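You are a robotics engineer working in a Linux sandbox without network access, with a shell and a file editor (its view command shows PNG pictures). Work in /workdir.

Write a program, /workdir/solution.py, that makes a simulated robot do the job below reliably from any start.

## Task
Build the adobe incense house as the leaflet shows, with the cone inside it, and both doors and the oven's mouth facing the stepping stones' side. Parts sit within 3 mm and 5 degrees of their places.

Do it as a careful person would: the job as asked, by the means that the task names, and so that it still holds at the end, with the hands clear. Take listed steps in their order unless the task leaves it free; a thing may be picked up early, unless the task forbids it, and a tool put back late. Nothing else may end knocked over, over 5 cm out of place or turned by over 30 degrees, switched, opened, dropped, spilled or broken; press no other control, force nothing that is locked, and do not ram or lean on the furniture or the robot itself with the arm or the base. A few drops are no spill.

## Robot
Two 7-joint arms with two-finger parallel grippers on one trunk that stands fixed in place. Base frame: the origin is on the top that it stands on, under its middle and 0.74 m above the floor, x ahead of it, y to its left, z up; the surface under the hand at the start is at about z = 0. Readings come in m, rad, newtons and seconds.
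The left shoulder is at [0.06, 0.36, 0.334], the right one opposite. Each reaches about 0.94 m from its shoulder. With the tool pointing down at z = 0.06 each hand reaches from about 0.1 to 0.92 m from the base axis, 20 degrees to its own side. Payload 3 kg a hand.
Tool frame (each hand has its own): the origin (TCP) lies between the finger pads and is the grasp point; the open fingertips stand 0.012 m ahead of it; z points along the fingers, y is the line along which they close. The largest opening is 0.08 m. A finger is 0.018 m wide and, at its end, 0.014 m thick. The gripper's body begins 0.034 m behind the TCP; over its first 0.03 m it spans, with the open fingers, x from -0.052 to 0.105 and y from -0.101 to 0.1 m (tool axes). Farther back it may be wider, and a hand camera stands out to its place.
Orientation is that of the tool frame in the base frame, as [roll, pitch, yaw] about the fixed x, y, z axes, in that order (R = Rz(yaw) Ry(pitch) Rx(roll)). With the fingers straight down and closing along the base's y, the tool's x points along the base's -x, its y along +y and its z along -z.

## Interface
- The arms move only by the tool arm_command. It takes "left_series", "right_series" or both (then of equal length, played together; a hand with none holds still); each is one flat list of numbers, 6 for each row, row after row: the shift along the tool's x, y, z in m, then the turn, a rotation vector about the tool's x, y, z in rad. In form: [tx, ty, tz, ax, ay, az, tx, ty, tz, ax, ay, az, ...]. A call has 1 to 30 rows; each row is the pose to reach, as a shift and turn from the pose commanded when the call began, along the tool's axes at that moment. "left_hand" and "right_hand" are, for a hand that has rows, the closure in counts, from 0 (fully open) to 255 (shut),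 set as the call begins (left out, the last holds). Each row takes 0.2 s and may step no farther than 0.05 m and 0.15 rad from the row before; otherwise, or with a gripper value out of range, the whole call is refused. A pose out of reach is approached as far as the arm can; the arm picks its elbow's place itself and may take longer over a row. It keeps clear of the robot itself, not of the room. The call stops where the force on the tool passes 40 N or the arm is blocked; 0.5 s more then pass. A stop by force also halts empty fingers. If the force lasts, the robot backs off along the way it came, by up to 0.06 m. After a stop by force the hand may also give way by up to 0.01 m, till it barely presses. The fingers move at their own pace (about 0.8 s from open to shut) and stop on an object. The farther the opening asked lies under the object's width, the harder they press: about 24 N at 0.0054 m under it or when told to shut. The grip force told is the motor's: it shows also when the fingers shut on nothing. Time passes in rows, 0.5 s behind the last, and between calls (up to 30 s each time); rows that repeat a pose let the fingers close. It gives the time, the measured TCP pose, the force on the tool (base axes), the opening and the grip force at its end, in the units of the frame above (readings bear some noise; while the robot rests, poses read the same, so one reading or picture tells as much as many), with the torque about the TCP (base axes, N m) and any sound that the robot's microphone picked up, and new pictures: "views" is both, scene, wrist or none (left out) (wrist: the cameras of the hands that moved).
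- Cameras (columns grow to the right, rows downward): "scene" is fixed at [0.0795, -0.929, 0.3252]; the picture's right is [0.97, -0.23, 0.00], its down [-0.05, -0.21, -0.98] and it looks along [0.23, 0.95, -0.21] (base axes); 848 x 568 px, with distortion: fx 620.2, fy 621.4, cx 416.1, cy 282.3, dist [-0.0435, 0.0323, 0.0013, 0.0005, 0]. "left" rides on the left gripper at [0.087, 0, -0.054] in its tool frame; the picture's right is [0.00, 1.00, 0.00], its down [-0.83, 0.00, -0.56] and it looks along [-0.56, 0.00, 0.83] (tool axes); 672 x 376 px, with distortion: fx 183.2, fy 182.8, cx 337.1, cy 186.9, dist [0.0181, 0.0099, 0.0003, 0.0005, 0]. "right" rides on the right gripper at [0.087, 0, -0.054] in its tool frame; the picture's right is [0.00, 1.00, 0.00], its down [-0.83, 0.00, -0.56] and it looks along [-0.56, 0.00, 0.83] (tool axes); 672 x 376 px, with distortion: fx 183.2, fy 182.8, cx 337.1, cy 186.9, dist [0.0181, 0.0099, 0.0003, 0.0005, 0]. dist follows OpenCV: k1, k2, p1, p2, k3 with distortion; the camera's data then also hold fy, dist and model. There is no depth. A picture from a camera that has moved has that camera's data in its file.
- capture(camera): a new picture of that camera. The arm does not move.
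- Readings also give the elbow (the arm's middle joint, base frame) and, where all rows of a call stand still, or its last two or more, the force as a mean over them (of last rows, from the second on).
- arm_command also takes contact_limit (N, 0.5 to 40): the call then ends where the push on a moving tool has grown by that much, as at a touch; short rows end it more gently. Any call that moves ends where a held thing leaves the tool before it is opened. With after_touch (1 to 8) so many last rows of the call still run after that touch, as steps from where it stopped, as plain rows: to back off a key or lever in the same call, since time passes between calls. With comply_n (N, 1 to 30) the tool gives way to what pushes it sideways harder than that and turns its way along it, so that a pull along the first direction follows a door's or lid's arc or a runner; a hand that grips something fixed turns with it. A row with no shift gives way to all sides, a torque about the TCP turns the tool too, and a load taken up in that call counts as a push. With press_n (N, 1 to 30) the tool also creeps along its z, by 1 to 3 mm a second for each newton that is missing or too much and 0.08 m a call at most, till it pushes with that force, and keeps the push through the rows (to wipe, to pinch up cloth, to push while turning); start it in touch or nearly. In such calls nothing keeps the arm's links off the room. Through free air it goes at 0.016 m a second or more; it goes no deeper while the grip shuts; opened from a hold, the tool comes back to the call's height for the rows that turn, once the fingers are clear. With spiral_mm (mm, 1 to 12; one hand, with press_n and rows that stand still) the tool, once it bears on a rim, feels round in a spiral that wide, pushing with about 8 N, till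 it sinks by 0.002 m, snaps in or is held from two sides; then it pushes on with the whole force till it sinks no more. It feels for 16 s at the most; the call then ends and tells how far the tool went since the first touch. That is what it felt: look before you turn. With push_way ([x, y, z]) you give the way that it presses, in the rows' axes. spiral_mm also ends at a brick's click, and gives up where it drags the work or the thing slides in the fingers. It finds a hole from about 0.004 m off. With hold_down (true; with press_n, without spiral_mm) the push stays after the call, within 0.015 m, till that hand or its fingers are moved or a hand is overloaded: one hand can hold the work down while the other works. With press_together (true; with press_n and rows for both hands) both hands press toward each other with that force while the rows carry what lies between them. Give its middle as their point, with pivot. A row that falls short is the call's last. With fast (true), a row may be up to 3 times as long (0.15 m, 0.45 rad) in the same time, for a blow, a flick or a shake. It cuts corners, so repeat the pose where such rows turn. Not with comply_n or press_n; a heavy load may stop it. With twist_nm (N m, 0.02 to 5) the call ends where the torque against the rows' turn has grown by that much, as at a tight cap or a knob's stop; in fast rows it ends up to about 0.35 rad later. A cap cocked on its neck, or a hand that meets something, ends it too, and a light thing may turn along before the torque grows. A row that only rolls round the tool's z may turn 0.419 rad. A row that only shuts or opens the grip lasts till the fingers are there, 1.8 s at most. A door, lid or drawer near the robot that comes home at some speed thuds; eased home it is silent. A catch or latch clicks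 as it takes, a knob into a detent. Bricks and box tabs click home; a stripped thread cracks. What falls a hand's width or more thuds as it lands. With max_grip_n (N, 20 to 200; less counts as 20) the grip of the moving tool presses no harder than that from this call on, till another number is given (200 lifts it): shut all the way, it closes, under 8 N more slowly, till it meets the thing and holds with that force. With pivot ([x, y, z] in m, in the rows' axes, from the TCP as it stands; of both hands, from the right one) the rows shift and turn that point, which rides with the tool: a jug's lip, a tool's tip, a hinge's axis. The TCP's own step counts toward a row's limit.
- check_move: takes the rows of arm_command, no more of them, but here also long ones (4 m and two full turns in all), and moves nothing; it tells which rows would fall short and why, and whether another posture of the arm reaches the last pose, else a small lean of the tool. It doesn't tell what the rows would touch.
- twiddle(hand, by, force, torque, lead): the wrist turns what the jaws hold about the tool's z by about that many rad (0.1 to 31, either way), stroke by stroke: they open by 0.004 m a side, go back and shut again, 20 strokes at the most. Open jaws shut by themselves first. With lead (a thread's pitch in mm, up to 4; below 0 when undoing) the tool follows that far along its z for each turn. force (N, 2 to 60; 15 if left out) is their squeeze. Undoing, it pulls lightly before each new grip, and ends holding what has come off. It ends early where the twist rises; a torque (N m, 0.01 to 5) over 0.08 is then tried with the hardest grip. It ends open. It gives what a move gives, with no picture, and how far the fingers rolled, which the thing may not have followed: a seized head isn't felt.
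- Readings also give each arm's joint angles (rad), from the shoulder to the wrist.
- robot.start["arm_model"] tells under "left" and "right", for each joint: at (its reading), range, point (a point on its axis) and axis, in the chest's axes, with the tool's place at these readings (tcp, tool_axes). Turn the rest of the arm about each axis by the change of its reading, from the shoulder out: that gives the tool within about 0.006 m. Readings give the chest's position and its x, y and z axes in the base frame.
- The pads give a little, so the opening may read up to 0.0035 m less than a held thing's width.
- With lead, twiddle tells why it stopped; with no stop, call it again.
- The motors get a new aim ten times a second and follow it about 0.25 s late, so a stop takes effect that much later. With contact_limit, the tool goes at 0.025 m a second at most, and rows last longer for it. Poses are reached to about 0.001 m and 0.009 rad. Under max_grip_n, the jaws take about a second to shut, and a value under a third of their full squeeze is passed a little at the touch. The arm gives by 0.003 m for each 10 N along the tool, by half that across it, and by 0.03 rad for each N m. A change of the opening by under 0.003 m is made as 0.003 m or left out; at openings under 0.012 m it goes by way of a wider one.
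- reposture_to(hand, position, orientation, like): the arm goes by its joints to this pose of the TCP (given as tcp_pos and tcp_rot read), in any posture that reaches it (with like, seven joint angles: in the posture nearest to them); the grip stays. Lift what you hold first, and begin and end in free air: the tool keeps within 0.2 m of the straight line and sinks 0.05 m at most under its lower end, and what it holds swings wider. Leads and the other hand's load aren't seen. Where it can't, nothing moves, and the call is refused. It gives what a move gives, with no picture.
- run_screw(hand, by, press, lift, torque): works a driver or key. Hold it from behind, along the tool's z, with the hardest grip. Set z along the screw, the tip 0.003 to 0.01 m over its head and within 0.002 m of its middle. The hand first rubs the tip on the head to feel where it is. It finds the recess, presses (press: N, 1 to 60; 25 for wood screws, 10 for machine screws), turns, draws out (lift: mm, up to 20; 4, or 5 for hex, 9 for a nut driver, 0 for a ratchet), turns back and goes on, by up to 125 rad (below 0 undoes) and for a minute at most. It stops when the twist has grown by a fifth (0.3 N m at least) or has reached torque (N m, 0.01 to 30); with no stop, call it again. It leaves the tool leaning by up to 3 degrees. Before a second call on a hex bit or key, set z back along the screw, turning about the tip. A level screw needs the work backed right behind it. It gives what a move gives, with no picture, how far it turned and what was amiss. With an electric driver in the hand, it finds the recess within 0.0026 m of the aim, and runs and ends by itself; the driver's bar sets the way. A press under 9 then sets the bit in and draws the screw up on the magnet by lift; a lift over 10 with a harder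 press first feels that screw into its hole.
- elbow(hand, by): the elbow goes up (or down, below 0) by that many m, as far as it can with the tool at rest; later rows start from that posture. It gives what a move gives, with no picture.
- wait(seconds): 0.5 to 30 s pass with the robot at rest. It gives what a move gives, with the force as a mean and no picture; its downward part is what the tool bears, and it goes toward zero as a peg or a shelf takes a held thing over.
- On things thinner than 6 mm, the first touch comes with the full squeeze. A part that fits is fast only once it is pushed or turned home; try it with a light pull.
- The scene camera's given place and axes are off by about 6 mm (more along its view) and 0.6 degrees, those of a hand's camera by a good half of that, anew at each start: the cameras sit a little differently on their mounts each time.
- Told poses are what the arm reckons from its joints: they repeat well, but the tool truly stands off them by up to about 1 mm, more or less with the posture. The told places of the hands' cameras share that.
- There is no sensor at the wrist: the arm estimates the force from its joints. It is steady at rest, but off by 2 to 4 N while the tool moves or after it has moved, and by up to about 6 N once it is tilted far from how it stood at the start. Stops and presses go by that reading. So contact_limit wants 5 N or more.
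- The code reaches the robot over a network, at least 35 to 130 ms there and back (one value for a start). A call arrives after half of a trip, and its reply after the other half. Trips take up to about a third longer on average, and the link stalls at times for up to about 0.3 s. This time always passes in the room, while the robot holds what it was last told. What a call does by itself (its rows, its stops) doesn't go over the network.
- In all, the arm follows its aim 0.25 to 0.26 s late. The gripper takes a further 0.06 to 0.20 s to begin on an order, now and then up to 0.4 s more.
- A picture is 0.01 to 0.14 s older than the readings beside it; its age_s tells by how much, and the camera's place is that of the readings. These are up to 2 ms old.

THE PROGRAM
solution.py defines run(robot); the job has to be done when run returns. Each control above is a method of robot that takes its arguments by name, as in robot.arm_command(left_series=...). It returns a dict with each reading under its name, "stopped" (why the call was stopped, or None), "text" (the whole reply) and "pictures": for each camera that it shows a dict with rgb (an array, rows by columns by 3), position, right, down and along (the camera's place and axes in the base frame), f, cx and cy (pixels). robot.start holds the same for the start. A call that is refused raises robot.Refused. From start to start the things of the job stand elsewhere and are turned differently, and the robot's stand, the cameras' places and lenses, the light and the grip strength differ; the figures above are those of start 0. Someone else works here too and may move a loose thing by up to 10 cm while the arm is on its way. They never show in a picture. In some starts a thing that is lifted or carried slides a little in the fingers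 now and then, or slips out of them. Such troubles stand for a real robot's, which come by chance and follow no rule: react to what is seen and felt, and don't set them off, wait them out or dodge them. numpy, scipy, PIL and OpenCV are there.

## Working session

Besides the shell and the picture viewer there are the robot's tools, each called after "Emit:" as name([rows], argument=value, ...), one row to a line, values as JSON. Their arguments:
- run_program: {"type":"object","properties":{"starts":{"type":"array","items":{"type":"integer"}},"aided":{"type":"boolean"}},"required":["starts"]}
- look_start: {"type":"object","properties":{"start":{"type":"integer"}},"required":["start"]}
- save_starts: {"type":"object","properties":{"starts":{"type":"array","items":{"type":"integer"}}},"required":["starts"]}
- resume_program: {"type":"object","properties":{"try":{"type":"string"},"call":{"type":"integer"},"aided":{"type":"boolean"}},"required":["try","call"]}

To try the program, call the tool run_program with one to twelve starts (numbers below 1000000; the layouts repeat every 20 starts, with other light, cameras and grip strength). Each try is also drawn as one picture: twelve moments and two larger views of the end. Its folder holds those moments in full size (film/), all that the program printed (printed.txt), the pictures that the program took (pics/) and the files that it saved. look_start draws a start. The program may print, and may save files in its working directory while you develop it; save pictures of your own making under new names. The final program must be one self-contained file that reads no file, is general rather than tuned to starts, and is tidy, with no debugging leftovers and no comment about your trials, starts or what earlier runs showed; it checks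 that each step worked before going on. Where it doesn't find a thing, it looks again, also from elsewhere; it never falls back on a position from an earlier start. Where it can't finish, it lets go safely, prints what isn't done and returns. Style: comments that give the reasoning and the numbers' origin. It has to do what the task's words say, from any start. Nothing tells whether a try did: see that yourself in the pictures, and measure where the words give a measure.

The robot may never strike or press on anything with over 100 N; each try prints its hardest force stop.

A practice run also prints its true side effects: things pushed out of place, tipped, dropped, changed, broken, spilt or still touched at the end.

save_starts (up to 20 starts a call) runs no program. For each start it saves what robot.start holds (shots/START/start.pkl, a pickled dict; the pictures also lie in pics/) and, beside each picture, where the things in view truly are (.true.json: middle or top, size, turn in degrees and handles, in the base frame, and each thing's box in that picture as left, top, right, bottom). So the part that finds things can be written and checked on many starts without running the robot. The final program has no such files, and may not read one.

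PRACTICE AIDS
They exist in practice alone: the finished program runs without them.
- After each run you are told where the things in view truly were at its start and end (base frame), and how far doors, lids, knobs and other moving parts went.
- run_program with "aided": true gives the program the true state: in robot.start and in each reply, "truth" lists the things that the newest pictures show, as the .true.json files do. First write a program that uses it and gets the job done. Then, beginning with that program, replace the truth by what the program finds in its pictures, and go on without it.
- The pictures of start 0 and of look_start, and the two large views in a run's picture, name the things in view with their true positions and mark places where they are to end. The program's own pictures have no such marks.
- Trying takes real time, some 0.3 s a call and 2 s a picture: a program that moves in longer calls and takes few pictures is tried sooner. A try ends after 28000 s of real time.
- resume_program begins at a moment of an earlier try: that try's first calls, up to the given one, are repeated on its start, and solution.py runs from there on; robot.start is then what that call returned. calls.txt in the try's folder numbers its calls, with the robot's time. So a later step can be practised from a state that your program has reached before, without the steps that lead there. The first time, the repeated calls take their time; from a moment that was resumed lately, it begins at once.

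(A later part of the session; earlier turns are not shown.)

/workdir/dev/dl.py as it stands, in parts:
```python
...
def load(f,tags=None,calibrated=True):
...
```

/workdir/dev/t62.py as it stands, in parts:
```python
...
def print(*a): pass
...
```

View /workdir/runs/029_start206/film.png

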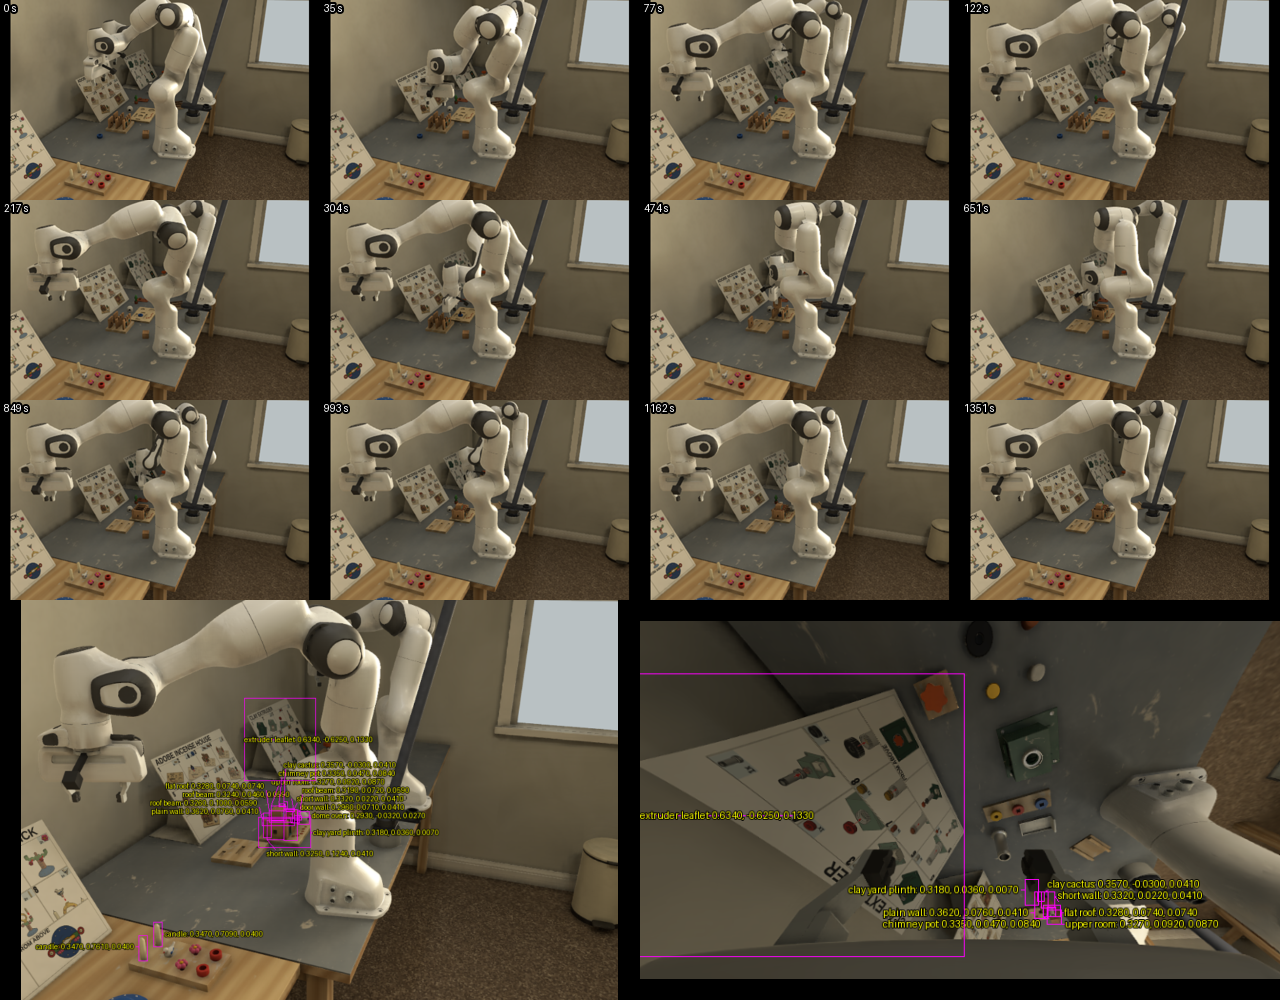

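```bash
cd /workdir; ls runs/029_start206/pics | head -8; cat runs/029_start206/pics/$(ls runs/029_start206/pics | grep json | head -8 | tail -1); python3 - <<'E'
import json,glob,numpy as np
for f in sorted(glob.glob('runs/029_start206/pics/*.json')):
    d=json.load(open(f))
    print(f.split('/')[-1], np.round(d['position'],3), np.round(d['along'],2))
E
```

```text
000_left.json
000_left.png
000_right.json
000_right.png
000_scene.json
000_scene.png
011_left.json
011_left.png
{"position": [0.2451, 0.2181, 0.2909], "right": [0.3424, 0.9396, 0.0005], "down": [0.9371, -0.3415, 0.0717], "along": [0.0675, -0.0241, -0.9974], "f": 183.2, "cx": 337.1, "cy": 186.9, "fy": 182.8, "dist": [0.0181, 0.0099, 0.0003, 0.0005, 0], "model": "radial", "age_s": 0.027}000_left.json [0.382 0.308 0.356] [ 0.56  0.   -0.83]
000_right.json [ 0.489 -0.02   0.366] [ 0.56  0.   -0.83]
000_scene.json [-0.293  1.485  0.74 ] [ 0.31 -0.87 -0.37]
011_left.json [0.351 0.471 0.345] [ 0.33 -0.   -0.95]
014_left.json [0.394 0.281 0.355] [ 0.16  0.   -0.99]
018_left.json [0.395 0.092 0.355] [ 0.16 -0.01 -0.99]
021_left.json [0.223 0.061 0.289] [ 0.07  0.   -1.  ]
025_left.json [0.245 0.218 0.291] [ 0.07 -0.02 -1.  ]
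029_left.json [0.347 0.406 0.268] [ 0.07 -0.41 -0.91]
034_left.json [ 0.253 -0.02   0.155] [ 0.42  0.36 -0.83]
038_left.json [0.264 0.102 0.153] [ 0.36 -0.43 -0.83]
042_left.json [0.385 0.092 0.154] [-0.43 -0.36 -0.83]
051_right.json [ 0.351 -0.469  0.345] [ 0.32 -0.   -0.95]
055_right.json [ 0.394 -0.279  0.356] [ 0.16  0.   -0.99]
058_right.json [ 0.394 -0.089  0.355] [ 0.16 -0.   -0.99]
062_right.json [ 0.222 -0.059  0.29 ] [ 0.07 -0.   -1.  ]
065_right.json [ 0.244 -0.215  0.29 ] [ 0.07  0.02 -1.  ]
069_right.json [ 0.347 -0.405  0.268] [ 0.07  0.4  -0.91]
074_right.json [0.252 0.09  0.154] [ 0.43 -0.36 -0.83]
078_right.json [ 0.262 -0.03   0.153] [ 0.36  0.43 -0.83]
082_right.json [ 0.384 -0.019  0.155] [-0.43  0.36 -0.83]
094_left.json [0.408 0.467 0.165] [ 0.22 -0.52 -0.83]
099_left.json [0.36  0.367 0.165] [ 0.54  0.13 -0.83]
106_left.json [0.408 0.467 0.075] [ 0.23 -0.51 -0.83]
112_left.json [0.408 0.467 0.075] [ 0.23 -0.52 -0.83]
119_left.json [0.301 0.156 0.126] [ 0.19 -0.53 -0.83]
124_left.json [0.301 0.155 0.093] [ 0.19 -0.53 -0.82]
129_left.json [0.3   0.155 0.122] [ 0.19 -0.53 -0.82]
142_right.json [ 0.208 -0.074  0.164] [-0.27  0.49 -0.83]
146_right.json [ 0.098 -0.052  0.164] [ 0.44  0.36 -0.82]
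153_right.json [ 0.208 -0.073  0.076] [-0.28  0.49 -0.83]
157_right.json [ 0.208 -0.073  0.076] [-0.27  0.49 -0.83]
164_right.json [ 0.358 -0.01   0.137] [-0.19  0.53 -0.83]
168_right.json [ 0.358 -0.008  0.104] [-0.19  0.53 -0.83]
177_right.json [ 0.358 -0.009  0.13 ] [-0.18  0.53 -0.83]
189_right.json [0.227 0.224 0.165] [ 0.56  0.04 -0.83]
192_right.json [0.228 0.225 0.14 ] [ 0.56  0.04 -0.83]
205_right.json [0.354 0.148 0.165] [-0.04  0.56 -0.83]
209_right.json [0.433 0.225 0.165] [-0.55  0.06 -0.83]
216_right.json [0.354 0.147 0.112] [-0.04  0.56 -0.83]
219_right.json [0.355 0.148 0.112] [-0.04  0.56 -0.83]
225_right.json [ 0.303 -0.015  0.162] [-0.04  0.56 -0.83]
230_right.json [ 0.303 -0.016  0.121] [-0.04  0.56 -0.83]
235_right.json [ 0.304 -0.016  0.15 ] [-0.04  0.56 -0.83]
246_left.json [0.388 0.324 0.164] [ 0.04 -0.56 -0.83]
250_left.json [0.305 0.246 0.164] [ 0.56 -0.06 -0.83]
257_left.json [0.386 0.324 0.113] [ 0.04 -0.57 -0.82]
261_left.json [0.387 0.323 0.112] [ 0.04 -0.56 -0.83]
267_left.json [0.357 0.163 0.19 ] [ 0.04 -0.56 -0.82]
271_left.json [0.356 0.162 0.12 ] [ 0.04 -0.56 -0.83]
280_left.json [0.356 0.162 0.15 ] [ 0.04 -0.56 -0.83]
291_left.json [0.435 0.291 0.163] [ 0.04 -0.56 -0.83]
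295_left.json [0.352 0.213 0.163] [ 0.56 -0.06 -0.83]
301_left.json [0.433 0.291 0.113] [ 0.03 -0.56 -0.83]
305_left.json [0.433 0.29  0.112] [ 0.04 -0.56 -0.82]
313_left.json [0.413 0.13  0.19 ] [-0.56 -0.05 -0.83]
317_left.json [0.411 0.131 0.182] [-0.56 -0.05 -0.83]
320_left.json [0.412 0.131 0.141] [-0.56 -0.04 -0.82]
324_left.json [0.411 0.131 0.121] [-0.56 -0.05 -0.83]
333_left.json [0.412 0.132 0.15 ] [-0.56 -0.05 -0.83]
343_left.json [0.428 0.363 0.163] [ 0.04 -0.56 -0.83]
348_left.json [0.347 0.285 0.163] [ 0.56 -0.06 -0.83]
354_left.json [0.428 0.362 0.113] [ 0.04 -0.56 -0.83]
358_left.json [0.427 0.362 0.111] [ 0.04 -0.56 -0.83]
365_left.json [0.42 0.03 0.19] [-0.57 -0.04 -0.82]
370_left.json [0.418 0.029 0.182] [-0.56 -0.05 -0.83]
376_left.json [0.42  0.03  0.141] [-0.57 -0.05 -0.82]
382_left.json [0.419 0.03  0.121] [-0.56 -0.05 -0.83]
388_left.json [0.42  0.031 0.149] [-0.56 -0.05 -0.83]
399_left.json [ 0.25  -0.073  0.164] [-0.46 -0.33 -0.83]
403_left.json [ 0.102 -0.075  0.164] [ 0.24 -0.51 -0.83]
410_left.json [ 0.243 -0.079  0.082] [-0.46 -0.33 -0.83]
414_left.json [ 0.241 -0.08   0.082] [-0.46 -0.33 -0.83]
420_left.json [0.463 0.112 0.164] [-0.56 -0.05 -0.82]
424_left.json [0.466 0.11  0.161] [-0.6  -0.05 -0.8 ]
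429_left.json [0.465 0.111 0.141] [-0.6  -0.06 -0.8 ]
438_left.json [0.466 0.111 0.157] [-0.6  -0.05 -0.8 ]
450_left.json [ 0.273 -0.104  0.164] [-0.46 -0.33 -0.83]
458_left.json [ 0.16  -0.097  0.164] [ 0.01 -0.57 -0.82]
464_left.json [ 0.27  -0.107  0.08 ] [-0.46 -0.33 -0.83]
467_left.json [ 0.27  -0.107  0.081] [-0.46 -0.32 -0.83]
473_left.json [0.466 0.06  0.165] [-0.56 -0.05 -0.83]
478_left.json [0.466 0.059 0.178] [-0.56 -0.05 -0.83]
482_left.json [0.467 0.06  0.157] [-0.56 -0.06 -0.82]
494_left.json [0.466 0.058 0.171] [-0.56 -0.05 -0.82]
506_left.json [ 0.256 -0.164  0.164] [-0.45 -0.33 -0.83]
519_left.json [ 0.253 -0.164  0.082] [-0.46 -0.33 -0.83]
524_left.json [ 0.254 -0.164  0.084] [-0.45 -0.33 -0.83]
530_left.json [0.416 0.081 0.168] [-0.56 -0.05 -0.83]
535_left.json [0.415 0.08  0.148] [-0.56 -0.05 -0.83]
546_left.json [0.415 0.081 0.164] [-0.56 -0.05 -0.83]
556_right.json [ 0.466 -0.298  0.145] [-0.11  0.71 -0.69]
561_right.json [ 0.351 -0.234  0.163] [ 0.53  0.18 -0.82]
567_right.json [ 0.467 -0.298  0.06 ] [-0.11  0.71 -0.7 ]
570_right.json [ 0.467 -0.298  0.06 ] [-0.11  0.71 -0.7 ]
577_right.json [0.423 0.1   0.167] [-0.72 -0.06 -0.69]
581_right.json [0.424 0.099 0.138] [-0.72 -0.06 -0.69]
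592_right.json [0.424 0.098 0.165] [-0.72 -0.05 -0.69]
603_right.json [0.254 0.153 0.114] [-0.31  0.85 -0.43]
616_right.json [0.239 0.193 0.039] [-0.31  0.85 -0.43]
622_right.json [0.238 0.193 0.041] [-0.31  0.84 -0.44]
629_right.json [ 0.335 -0.017  0.155] [-0.07  0.9  -0.43]
633_right.json [ 0.335 -0.018  0.129] [-0.06  0.9  -0.44]
642_right.json [ 0.334 -0.018  0.152] [-0.06  0.9  -0.44]
652_right.json [ 0.388 -0.39   0.164] [-0.02  0.56 -0.83]
657_right.json [ 0.317 -0.317  0.184] [ 0.32  0.07 -0.94]
663_right.json [ 0.388 -0.389  0.074] [-0.02  0.56 -0.83]
666_right.json [ 0.388 -0.389  0.073] [-0.02  0.56 -0.83]
672_right.json [ 0.319 -0.039  0.189] [ 0.1   0.55 -0.83]
676_right.json [ 0.317 -0.038  0.157] [ 0.11  0.55 -0.83]
683_right.json [ 0.319 -0.039  0.184] [ 0.11  0.55 -0.83]
694_left.json [0.404 0.098 0.164] [ 0.19 -0.53 -0.83]
697_left.json [0.403 0.099 0.109] [ 0.2  -0.53 -0.82]
709_right.json [ 0.5   -0.051  0.173] [-0.36  0.31 -0.88]
713_right.json [ 0.394 -0.069  0.164] [ 0.29  0.49 -0.83]
720_right.json [ 0.499 -0.048  0.092] [-0.36  0.31 -0.88]
723_right.json [ 0.499 -0.048  0.092] [-0.36  0.31 -0.88]
729_right.json [0.36  0.013 0.209] [-0.39 -0.26 -0.88]
733_right.json [0.359 0.013 0.11 ] [-0.38 -0.27 -0.88]
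738_right.json [0.36  0.013 0.14 ] [-0.39 -0.26 -0.89]
748_right.json [ 0.202 -0.073  0.164] [ 0.52  0.23 -0.82]
752_right.json [ 0.203 -0.073  0.11 ] [ 0.51  0.23 -0.83]
763_left.json [ 0.501 -0.048  0.163] [-0.26 -0.5  -0.83]
766_left.json [ 0.502 -0.047  0.11 ] [-0.27 -0.5  -0.83]
778_right.json [ 0.38  -0.091  0.164] [ 0.49 -0.29 -0.82]
782_right.json [ 0.399 -0.202  0.165] [ 0.36  0.43 -0.83]
789_right.json [ 0.38  -0.093  0.109] [ 0.48 -0.29 -0.83]
793_right.json [ 0.38  -0.092  0.108] [ 0.49 -0.28 -0.83]
800_right.json [ 0.363 -0.115  0.224] [-0.04  0.56 -0.83]
804_right.json [ 0.363 -0.114  0.126] [-0.04  0.56 -0.83]
810_right.json [ 0.364 -0.115  0.155] [-0.05  0.56 -0.83]
820_right.json [ 0.248 -0.079  0.164] [ 0.51  0.23 -0.83]
823_right.json [ 0.248 -0.079  0.14 ] [ 0.51  0.23 -0.83]
832_left.json [0.351 0.472 0.344] [ 0.33 -0.   -0.94]
835_left.json [0.394 0.281 0.354] [ 0.16 -0.   -0.99]
838_left.json [0.395 0.091 0.356] [ 0.16 -0.   -0.99]
841_left.json [0.223 0.061 0.29 ] [ 0.07 -0.   -1.  ]
844_left.json [0.244 0.217 0.29 ] [ 0.07 -0.03 -1.  ]
847_left.json [0.348 0.406 0.269] [ 0.07 -0.4  -0.91]
853_right.json [ 0.349 -0.47   0.345] [ 0.33  0.   -0.94]
856_right.json [ 0.394 -0.279  0.355] [ 0.16 -0.   -0.99]
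859_right.json [ 0.394 -0.089  0.355] [ 0.16 -0.   -0.99]
862_right.json [ 0.222 -0.06   0.29 ] [ 0.07 -0.   -1.  ]
865_right.json [ 0.244 -0.216  0.29 ] [ 0.07  0.03 -1.  ]
868_right.json [ 0.347 -0.404  0.268] [ 0.07  0.41 -0.91]
```

```bash
cd /workdir; cat > dev/mont.py <<'E'
import sys,glob,cv2,numpy as np
run=sys.argv[1]; out=sys.argv[2]; nums=sys.argv[3:]
crop=None; cols=3; sc=1
ims=[]
for n in nums:
    if n.startswith('crop='): crop=list(map(int,n[5:].split(','))); continue
    if n.startswith('cols='): cols=int(n[5:]); continue
    if n.startswith('sc='): sc=float(n[3:]); continue
    f=sorted(glob.glob(f'runs/{run}/pics/{n}_*.png'))[0]
    im=cv2.imread(f)
    if crop: im=im[crop[1]:crop[3],crop[0]:crop[2]]
    im=cv2.resize(im,None,fx=sc,fy=sc,interpolation=cv2.INTER_CUBIC)
    im=np.clip(255*(im/255.)**0.75,0,255).astype(np.uint8)
    cv2.putText(im,f.split('/')[-1][:-4],(5,15),0,0.5,(0,255,255),1)
    ims.append(im)
while len(ims)%cols: ims.append(ims[0]*0)
cv2.imwrite(out,np.vstack([np.hstack(ims[i:i+cols]) for i in range(0,len(ims),cols)]))
E
python3 dev/mont.py 029_start206 /tmp/m.png crop=207,60,467,290 sc=1.7 cols=4 410 414 420 424 429 438 464 467 473 478 482 494 519 524 530 535 546 577
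```

```text
(no output)
```

View /tmp/m.png

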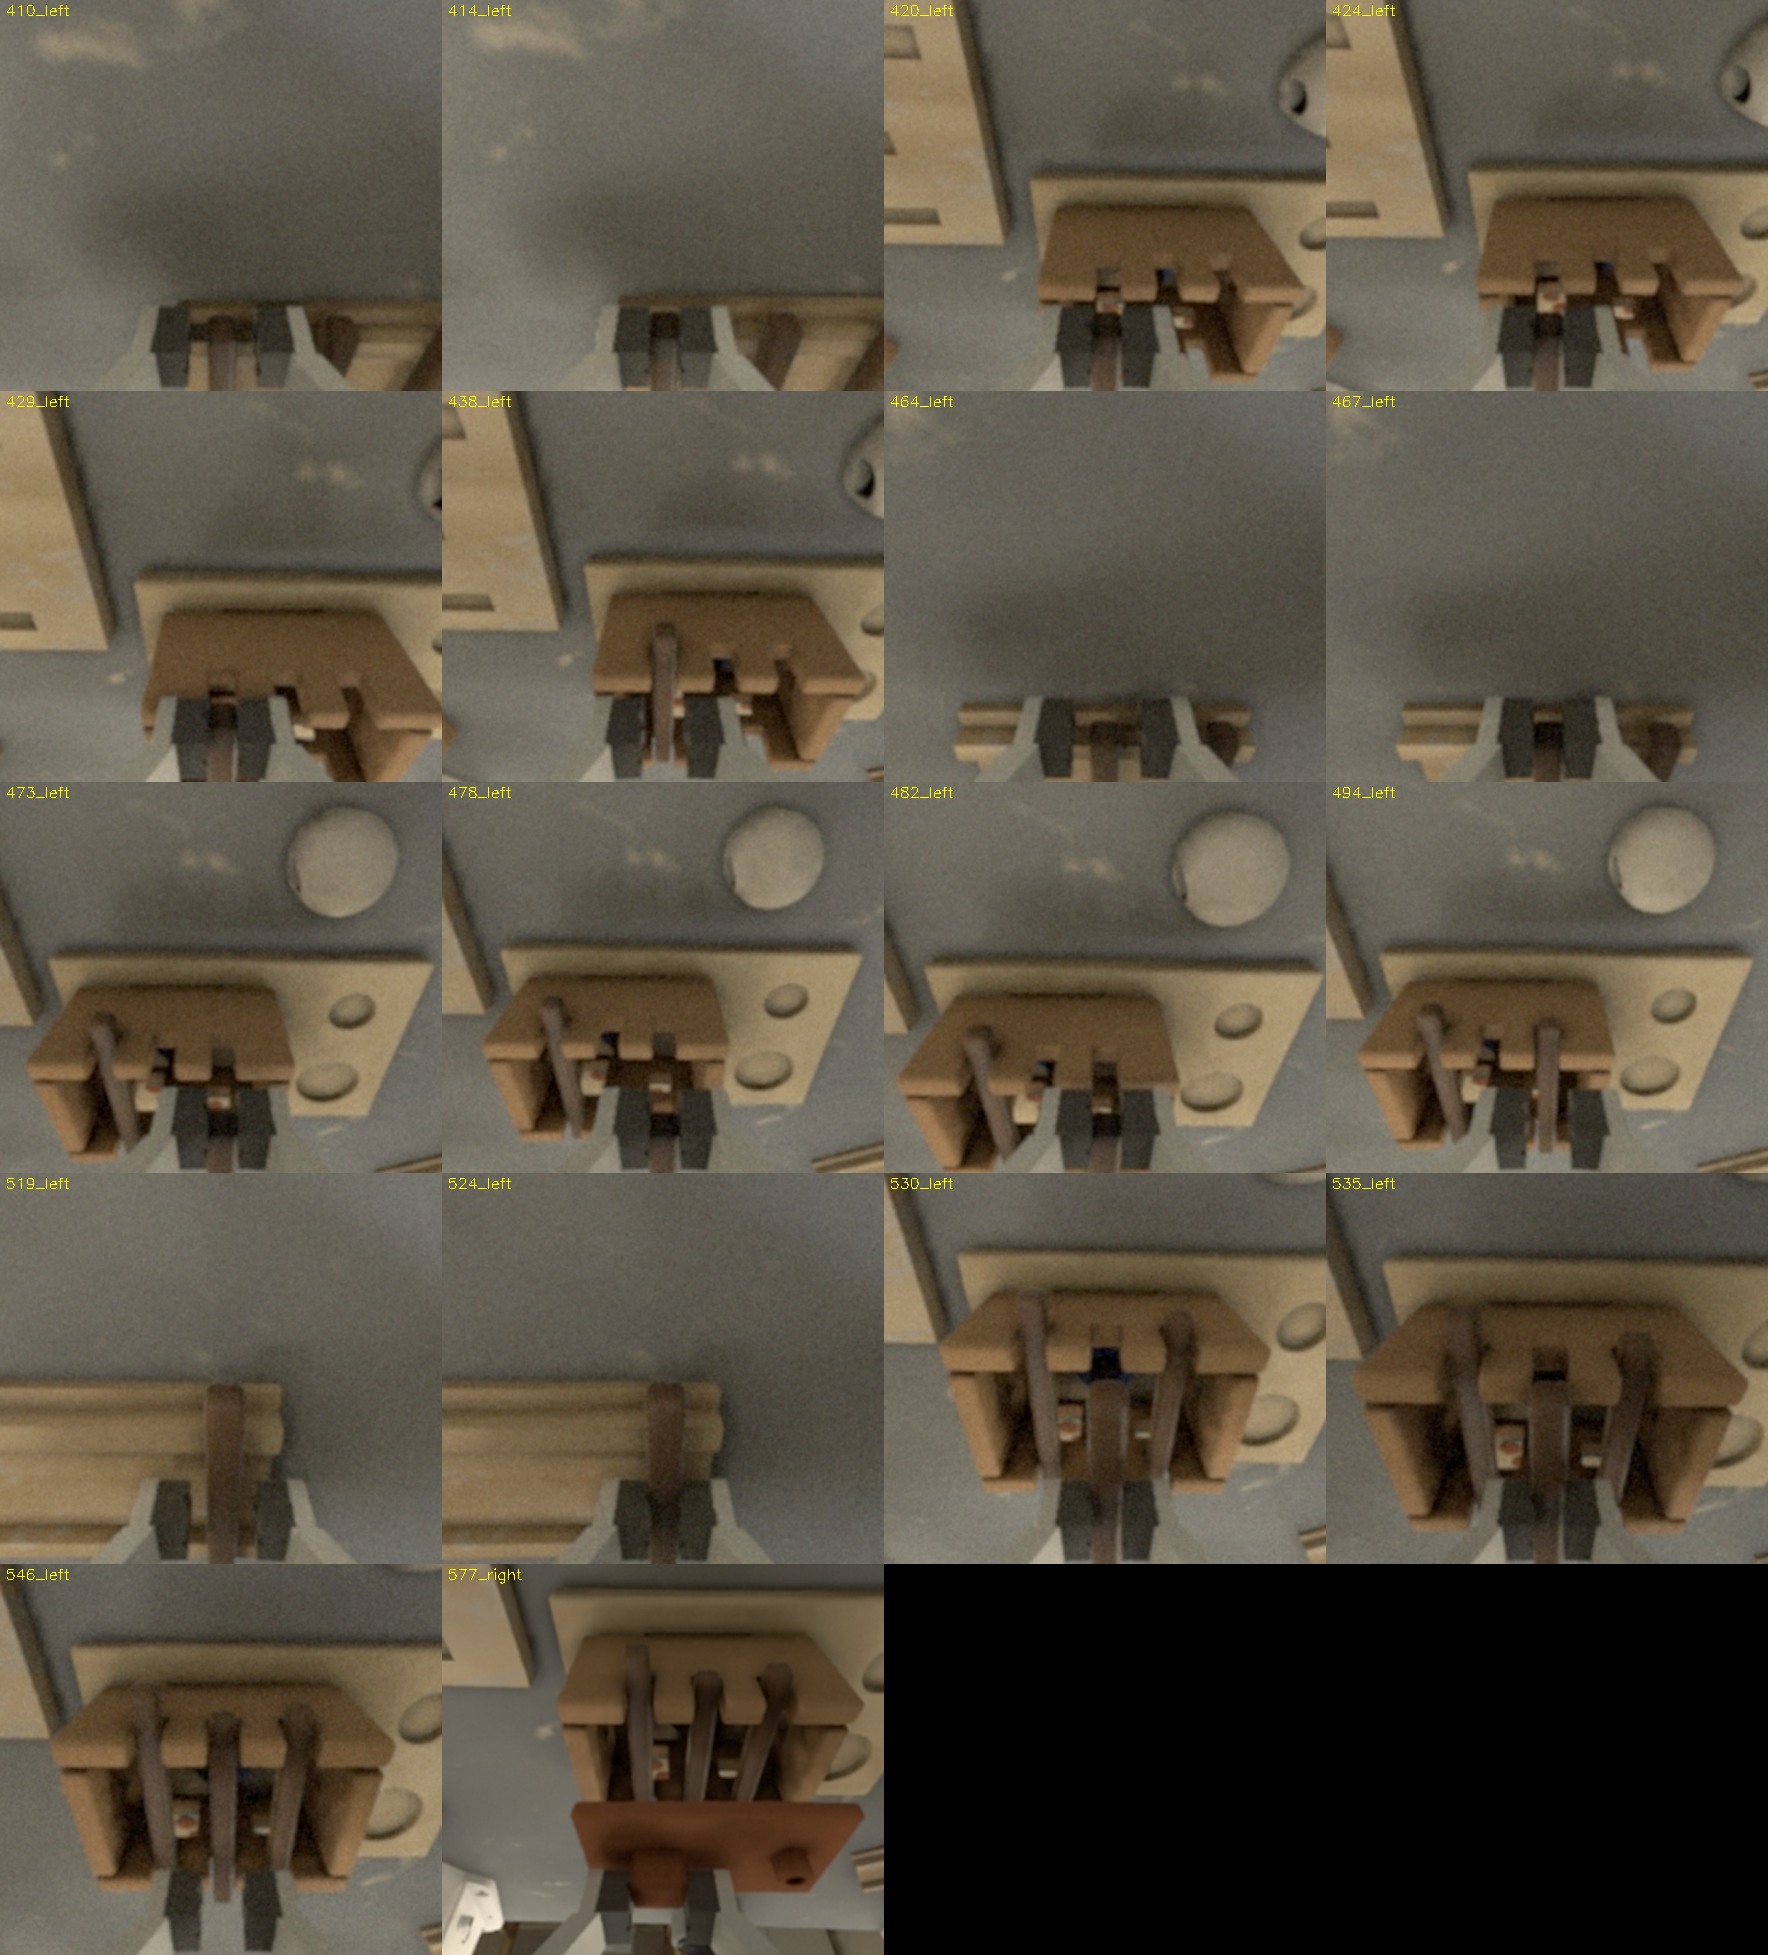

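```bash
cd /workdir; cat src/d_view.py
```

```text
# ----------------------------------------------------------------------------
# Pictures, and fitting shapes to their edges
# ----------------------------------------------------------------------------

TONE_AXES = np.array([[1, 0, -1], [-0.5, 1, -0.5], [1 / 3, 1 / 3, 1 / 3]], np.float32)
# The range of warmth, greenness and brightness that each material shows, in light and shade.
COLOURS = {
    "table": ((-0.15, 0.06), (-0.05, 0.05), (-0.9, 0.5)),
    "shaded table": ((-0.2, 0.2), (-0.06, 0.06), (-1.2, 0.5)),
    "cream": ((0.055, 0.26), (-0.04, 0.06), (-0.8, 2.0)),
    "sand": ((0.24, 0.57), (0.012, 0.12), (-0.7, 1.2)),
    "adobe": ((0.54, 1.15), (0.005, 0.13), (-1.3, 0.5)),
    "tile": ((0.72, 1.45), (-0.17, -0.022), (-1.5, 0.3)),
    "timber": ((0.32, 1.0), (-0.06, 0.055), (-1.6, -0.2)),
    "char": ((0.1, 0.85), (-0.18, 0.03), (-3.5, -0.62)),
    "soot": ((-0.5, 1.0), (-0.4, 0.3), (-4.0, -1.0)),
    "bore": ((-0.1, 0.2), (-0.08, 0.1), (-3.5, -0.22)),
    "blue": ((-2.2, -0.4), (-0.25, 0.13), (-2.2, 0.4)),
    "teal": ((-2.0, -0.05), (0.14, 0.9), (-1.8, 0.3)),
    "green": ((-0.1, 0.55), (0.18, 1.2), (-1.8, 0.3)),
}


def membership(colour, tones):
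    """How well tones fit a material: 1 well inside its ranges, a half on their borders."""
    share = 1.0
    for axis, (bounds, softness) in enumerate(zip(COLOURS[colour], (0.025, 0.025, 0.15))):
        for bound, sign in zip(bounds, (1, -1)):
            share = share * np.clip(0.5 + sign * (tones[..., axis] - bound) / (softness + 0.15 * abs(bound)), 0, 1)
    return share


def tool_pose(reply, hand):
    return pose(reply[hand + "_tcp_pos"], Rotation.from_euler("xyz", reply[hand + "_tcp_rot"]).as_rotvec())


class Mount:
    """Where a hand camera sits on its tool: as told at the start, and a correction to that.

    Camera poses are reckoned from the tool's reading, so that what is seen and what is
    commanded share one and the same error of the arm."""

    def __init__(self, start, hand):
        picture = start["pictures"][hand]
        axes = np.c_[picture["right"], picture["down"], picture["along"]]
        self.told = inverse(tool_pose(start, hand)) @ pose(picture["position"], Rotation.from_matrix(axes).as_rotvec())
        self.error = np.eye(4)


class View:
    def __init__(self, reply, hand, mount):
        picture = reply["pictures"][hand]
        self.hand, self.mount = hand, mount
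        self.rgb = picture["rgb"]
        self.focal = np.array([picture["f"], picture.get("fy", picture["f"])])
        self.middle = np.array([picture["cx"], picture["cy"]])
        self.distortion = np.array(picture.get("dist", np.zeros(5)), float)
        self.tool = tool_pose(reply, hand)
        self.opening = reply[hand + "_grip_width"]
        self.tones = self.measure_tones()

    def measure_tones(self):
        """Warmth, greenness and brightness of each pixel, as logarithms against the table's grey.

        This takes out the camera's colour cast and exposure. The table is the coolest
        large surface in the room."""
        smooth = cv2.GaussianBlur(self.rgb.astype(np.float32), (0, 0), 0.8)
        pixels = np.mgrid[4:smooth.shape[1]:8, 4:smooth.shape[0]:8].reshape(2, -1).T
        rays = self.rays(pixels)
        spots = self.eye + rays * (self.eye[2] / np.maximum(-rays[:, 2:], 1e-3))
        chosen = (spots[:, 0] > -0.1) & (spots[:, 0] < 0.7) & (np.abs(spots[:, 1]) < 0.6)
        chosen &= cast(BODY + hand_things(self.tool, self.opening), self.eye, rays)[1] < 0
        colours = smooth[pixels[:, 1], pixels[:, 0]][chosen if chosen.sum() > 50 else slice(None)] + 1
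        warmth = np.log(colours[:, 0] / colours[:, 2])
        grey = np.median(colours[warmth > -0.5] if (warmth > -0.5).any() else colours, axis=0)
        centre = np.percentile(np.maximum(warmth, -0.3), 12)
        for _ in range(3):
            near = np.abs(warmth - centre) < 0.035
            if near.any():
                centre, grey = np.median(warmth[near]), np.median(colours[near], axis=0)
        return np.log(smooth / grey + 0.05).astype(np.float32) @ TONE_AXES.T

    @property
    def camera(self):
        return self.tool @ self.mount.told @ self.mount.error

    @property
    def eye(self):
        return self.camera[:3, 3]

    def project(self, points):
        """Pixels of base-frame points; far outside the picture for those behind the camera."""
        local = apply(inverse(self.camera), points)
        flat = np.clip(local[..., :2] / np.maximum(local[..., 2:], 1e-4), -4, 4)
        flat[local[..., 2] < 0.005] = 4
        x, y = flat[..., 0], flat[..., 1]
        k1, k2, p1, p2, k3 = self.distortion
        r2 = np.minimum(x * x + y * y, 5.0)
        radial = 1 + r2 * (k1 + r2 * (k2 + r2 * k3))
        bent = np.stack([x * radial + 2 * p1 * x * y + p2 * (r2 + 2 * x * x),
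                         y * radial + p1 * (r2 + 2 * y * y) + 2 * p2 * x * y], -1)
        return bent * self.focal + self.middle

    def rays(self, pixels):
        flat = (np.asarray(pixels, float).reshape(-1, 1, 2) - self.middle) / self.focal
        flat = cv2.undistortPoints(flat, np.eye(3), self.distortion).reshape(-1, 2)
        return unit(np.c_[flat, np.ones(len(flat))]) @ self.camera[:3, :3].T

    def inside(self, pixels, margin=0):
        size = np.array(self.rgb.shape[1::-1])
        return ((pixels >= margin) & (pixels <= size - 1 - margin)).all(-1)


def sample(image, pixels):
    """Bilinear values of an image at an array of pixels, zero outside it."""
    flat = pixels.reshape(-1, 2).astype(np.float32)
    count = len(flat)
    flat = np.resize(flat, (count // 1024 + 1, 1024, 2))
    values = cv2.remap(image, flat, None, cv2.INTER_LINEAR).reshape(-1, *image.shape[2:])
    return values[:count].reshape(pixels.shape[:-1] + image.shape[2:])


def visible_outline(view, thing, others, spacing=3.0):
    """Points about `spacing` pixels apart on those edges of a thing that the view shows.

    Gives the points, a direction along the edge and one away from the material (all in the
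    thing's frame), the material's colour, whether the edge is a mark's, and its piece's number."""
    eye = apply(inverse(thing.at), view.eye)
    pixel = 1 / view.focal[0]
    found = []
    for number, item in enumerate(thing.shape.pieces + thing.shape.marks):
        start, end, outward = item.outline(eye)
        if not len(start):
            continue
        middle = (start + end) / 2 - eye
        length = np.linalg.norm(np.cross(end - start, unit(middle)), axis=1) / np.linalg.norm(middle, axis=1)
        total = np.r_[0, np.cumsum(length / pixel)]
        stations = np.arange(spacing / 2, total[-1], spacing)
        edge = np.searchsorted(total, stations) - 1
        share = (stations - total[edge]) / (total[edge + 1] - total[edge])
        found.append((start[edge] + share[:, None] * (end - start)[edge], unit(end - start)[edge], outward[edge],
                      np.full(len(edge), item.colour, object), np.full(len(edge), isinstance(item, Mark)),
                      np.full(len(edge), number)))
    if not found:
        return [np.zeros((0, 3))] * 3 + [np.zeros(0, object), np.zeros(0, bool), np.zeros(0, int)]
    found = [np.concatenate(column) for column in zip(*found)]
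    found = [column[view.inside(view.project(apply(thing.at, found[0])), 4)] for column in found]
    points, _, outward, _, is_mark, _ = found
    distance = np.linalg.norm(points - eye, axis=1)
    scene = [thing] + others + BODY + hand_things(view.tool, view.opening)
    keep = np.ones(len(points), bool)
    for offset in (-2.0, 1.0, 3.0):
        rays = unit(apply(thing.at, points + outward * (offset * pixel * distance)[:, None]) - view.eye)
        depth, index, _ = cast(scene, view.eye, rays)
        if offset < 0:
            keep &= (index == 0) & (~is_mark | (depth > distance - 5 * MM))
        else:
            # Beside an outline there has to be background, not more of the same thing.
            keep &= np.where(index == 0, is_mark | (depth > distance + 15 * MM), depth > distance - 2 * MM)
    return [column[keep] for column in found]


# Brightness, and two colour differences that count 2.5 times as much: shadows change
# brightness alone, the edge of a part nearly always changes colour too.
EDGE_AXES = np.array([[1 / 3, 1 / 3, 1 / 3], [1.25, -1.25, 0], [0.625, 0.625, -1.25]], np.float32)


def measure_edges(view, thing, outline, reach):
    """Look across each outline point, `reach` pixels either way, for the likeliest edge."""
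    points, along, outward, colours, is_mark, _ = outline
    pixels = view.project(apply(thing.at, points))
    tangent = unit(view.project(apply(thing.at, points + along * 1e-4)) - pixels)
    normal = tangent[:, ::-1] * (1, -1)
    normal *= np.sign((normal * (view.project(apply(thing.at, points + outward * 1e-4)) - pixels)).sum(1))[:, None]
    steps = np.arange(-reach - 3, reach + 3.1, 0.5)
    line = pixels[:, None] + normal[:, None] * steps[:, None]
    image = view.rgb.astype(np.float32)
    profile = sum(sample(image, line + tangent[:, None] * side) for side in (-1, 0, 1)) / 3
    change = (profile[:, 4:] - profile[:, :-4]) @ EDGE_AXES.T
    steps, line = steps[2:-2], line[:, 2:-2]
    slope = np.linalg.norm(change, axis=2)
    strength = slope / (ndimage.uniform_filter1d(profile.mean(2), 9, axis=1)[:, 2:-2] + 30)
    score = np.minimum(strength, 0.25) * np.exp(-0.5 * (steps / reach) ** 2)
    score *= view.inside(line, 2) & (strength > 0.04) & (np.abs(steps) <= reach)
    score *= (slope >= np.roll(slope, 1, 1)) & (slope > np.roll(slope, -1, 1))
    score[is_mark] *= change[is_mark, :, 0] + 0.3 * change[is_mark, :, 1] < 0
    for colour in set(colours) & set(COLOURS):
        own = colours == colour
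        score[own] *= 0.25 + membership(colour, sample(view.tones, line[own] - 2 * normal[own, None]))
    score[colours == "pad"] *= change[colours == "pad", :, 0] > 12
    best = np.clip(score.argmax(1), 1, len(steps) - 2)
    rows = np.arange(len(best))
    before, peak, after = (slope[rows, best + k] for k in (-1, 0, 1))
    offset = steps[best] + 0.25 * (after - before) / np.maximum(2 * peak - before - after, 1e-6)
    weight = np.minimum(strength[rows, best] / 0.15, 1) * (score[rows, best] > 0)
    return normal, pixels + normal * np.where(weight > 0, offset, 0)[:, None], weight


class Freedom:
    """Things that may move together, about the axes of a frame, by about the given spreads."""

    def __init__(self, things, frame, shifts, turns):
        self.things, self.frame = list(things), frame.copy()
        self.spread = np.r_[shifts, turns].astype(float) + 1e-7
        self.total = np.zeros(6)

    def move(self, step):
        change = self.frame @ pose(step[:3], step[3:]) @ inverse(self.frame)
        self.frame = change @ self.frame
        for thing in self.things:
            thing.at = change @ thing.at
        self.total += step


def pad_outline(view):
    """Points on the four clean edges of each dark finger pad, in the tool frame."""
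    tip, heel, far_heel = PAD_CORNERS * MM + (0, view.opening / 2, 0)
    inward = np.array([0, -6 * MM, 0])
    edges = [(tip + inward, tip, (0, 0, 1)), (tip, heel, (0, 1, 0)),
             (heel, far_heel, (0, 1, 0)), (far_heel, far_heel + inward, (0, 0, -1))]
    columns = [], [], []
    for (start, end, outward), side in itertools.product(np.array(edges), (1, -1)):
        for share in np.linspace(0.2, 0.8, 8):
            for column, value in zip(columns, (start + share * (end - start), unit(end - start), outward)):
                column.append(value * (1, side, 1))
    count = len(columns[0])
    return [np.array(column) for column in columns] + [np.full(count, "pad", object), np.zeros(count, bool), np.zeros(count, int)]


def fit(views, freedoms, others=(), reaches=(8, 4, 2.5, 2), mount_spread=None):
    """Move the things till their outlines lie on the pictures' edges (robust Gauss-Newton).

    With mount_spread the camera's mount is solved for too, tied to the tool by the finger pads.
    Each freedom is left with `seen` (outline points in view) and `support` (the share of them
    that lie on an edge)."""
    things = [thing for freedom in freedoms for thing in freedom.things]
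    calibrating = mount_spread is not None
    spread = np.concatenate([f.spread for f in freedoms] + [mount_spread] * calibrating)
    total = np.concatenate([f.total for f in freedoms] + [np.zeros(6)] * calibrating)
    for reach in reaches:
        batches = []
        for view in views:
            outlines = [(number, thing, visible_outline(view, thing, [t for t in things + list(others) if t is not thing]))
                        for number, freedom in enumerate(freedoms) for thing in freedom.things]
            if calibrating:
                outlines.append((None, Thing("pads", None, view.tool), pad_outline(view)))
            batches += [(view, number, thing, outline[0], *measure_edges(view, thing, outline, reach))
                        for number, thing, outline in outlines if len(outline[0])]
        for softness in (1.0, 0.5, 0.3, 0.3):
            normal_matrix, pull = np.diag(spread ** -2.0), -total / spread ** 2
            tally = np.zeros((len(freedoms), 2))
            for view, number, thing, points, normal, target, weight in batches:
                world, camera = apply(thing.at, points), view.camera
                miss = ((target - view.project(world)) * normal).sum(1)
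                local = apply(inverse(camera), world)
                scaled = normal * view.focal / local[:, 2:]
                gradient = np.c_[scaled, -(scaled * local[:, :2]).sum(1) / local[:, 2]]
                rows = np.zeros((len(points), len(spread) // 6, 6))
                if number is not None:
                    frame = freedoms[number].frame
                    own = gradient @ camera[:3, :3].T @ frame[:3, :3]
                    rows[:, number] = np.c_[own, np.cross(apply(inverse(frame), world), own)]
                    tally[number] += len(points), ((weight > 0) & (np.abs(miss) < 1.3)).sum()
                if calibrating:
                    rows[:, -1] = -np.c_[gradient, np.cross(local, gradient)]
                rows = rows.reshape(len(points), -1)
                # Neighbouring points err together, so each counts as good to one pixel only.
                trust = weight / (1 + (miss / max(reach * softness, 0.6)) ** 2) ** 2
                # Blur and glare make a whole outline look up to 0.6 pixels fatter or thinner, which
                # must not be taken for a change of distance.
                lever, inertia = rows.T @ trust, trust.sum() + 0.6 ** -2
                normal_matrix += (rows.T * trust) @ rows - np.outer(lever, lever) / inertia
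                pull += rows.T @ (trust * miss) - lever * (trust @ miss) / inertia
            step = np.linalg.solve(normal_matrix, pull)
            total += step
            for freedom, own_step in zip(freedoms, step.reshape(-1, 6)):
                freedom.move(own_step)
            if calibrating:
                views[0].mount.error = views[0].mount.error @ pose(step[-6:-3], step[-3:])
    for freedom, (seen, matched) in zip(freedoms, tally):
        freedom.seen, freedom.support = seen, matched / max(seen, 1)
```

```bash
cd /workdir; python3 dev/mont.py 029_start206 /tmp/m.png crop=187,40,487,300 sc=1.8 cols=3 399 403 410 450 458 464 506 519 524; ls shots/6/pics; python3 - <<'E'
import json,glob
seen=set()
for f in glob.glob('/workdir/shots/6/pics/*.true.json'):
    d=json.load(open(f))
    t=d if isinstance(d,list) else d.get('things',d)
    for x in t:
        s=str({k:v for k,v in x.items() if k!='box'})
        if ('beam' in s or 'board' in s) and s not in seen: seen.add(s); print(s[:300])
E
```

```text
000_left.json
000_left.png
000_left.true.json
000_right.json
000_right.png
000_right.true.json
000_scene.json
000_scene.png
000_scene.true.json
{'name': 'roof beam', 'centre': [0.131, -0.159, 0.019], 'size': [0.104, 0.01, 0.01], 'yaw': 36.0, 'tilt': 0, 'foot_top_z': [0.014, 0.024]}
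{'name': 'roof beam', 'centre': [0.153, -0.19, 0.019], 'size': [0.104, 0.01, 0.01], 'yaw': 36.0, 'tilt': 0, 'foot_top_z': [0.014, 0.024]}
{'name': 'roof beam', 'centre': [0.175, -0.221, 0.019], 'size': [0.104, 0.01, 0.01], 'yaw': 36.0, 'tilt': 0, 'foot_top_z': [0.014, 0.024]}
```

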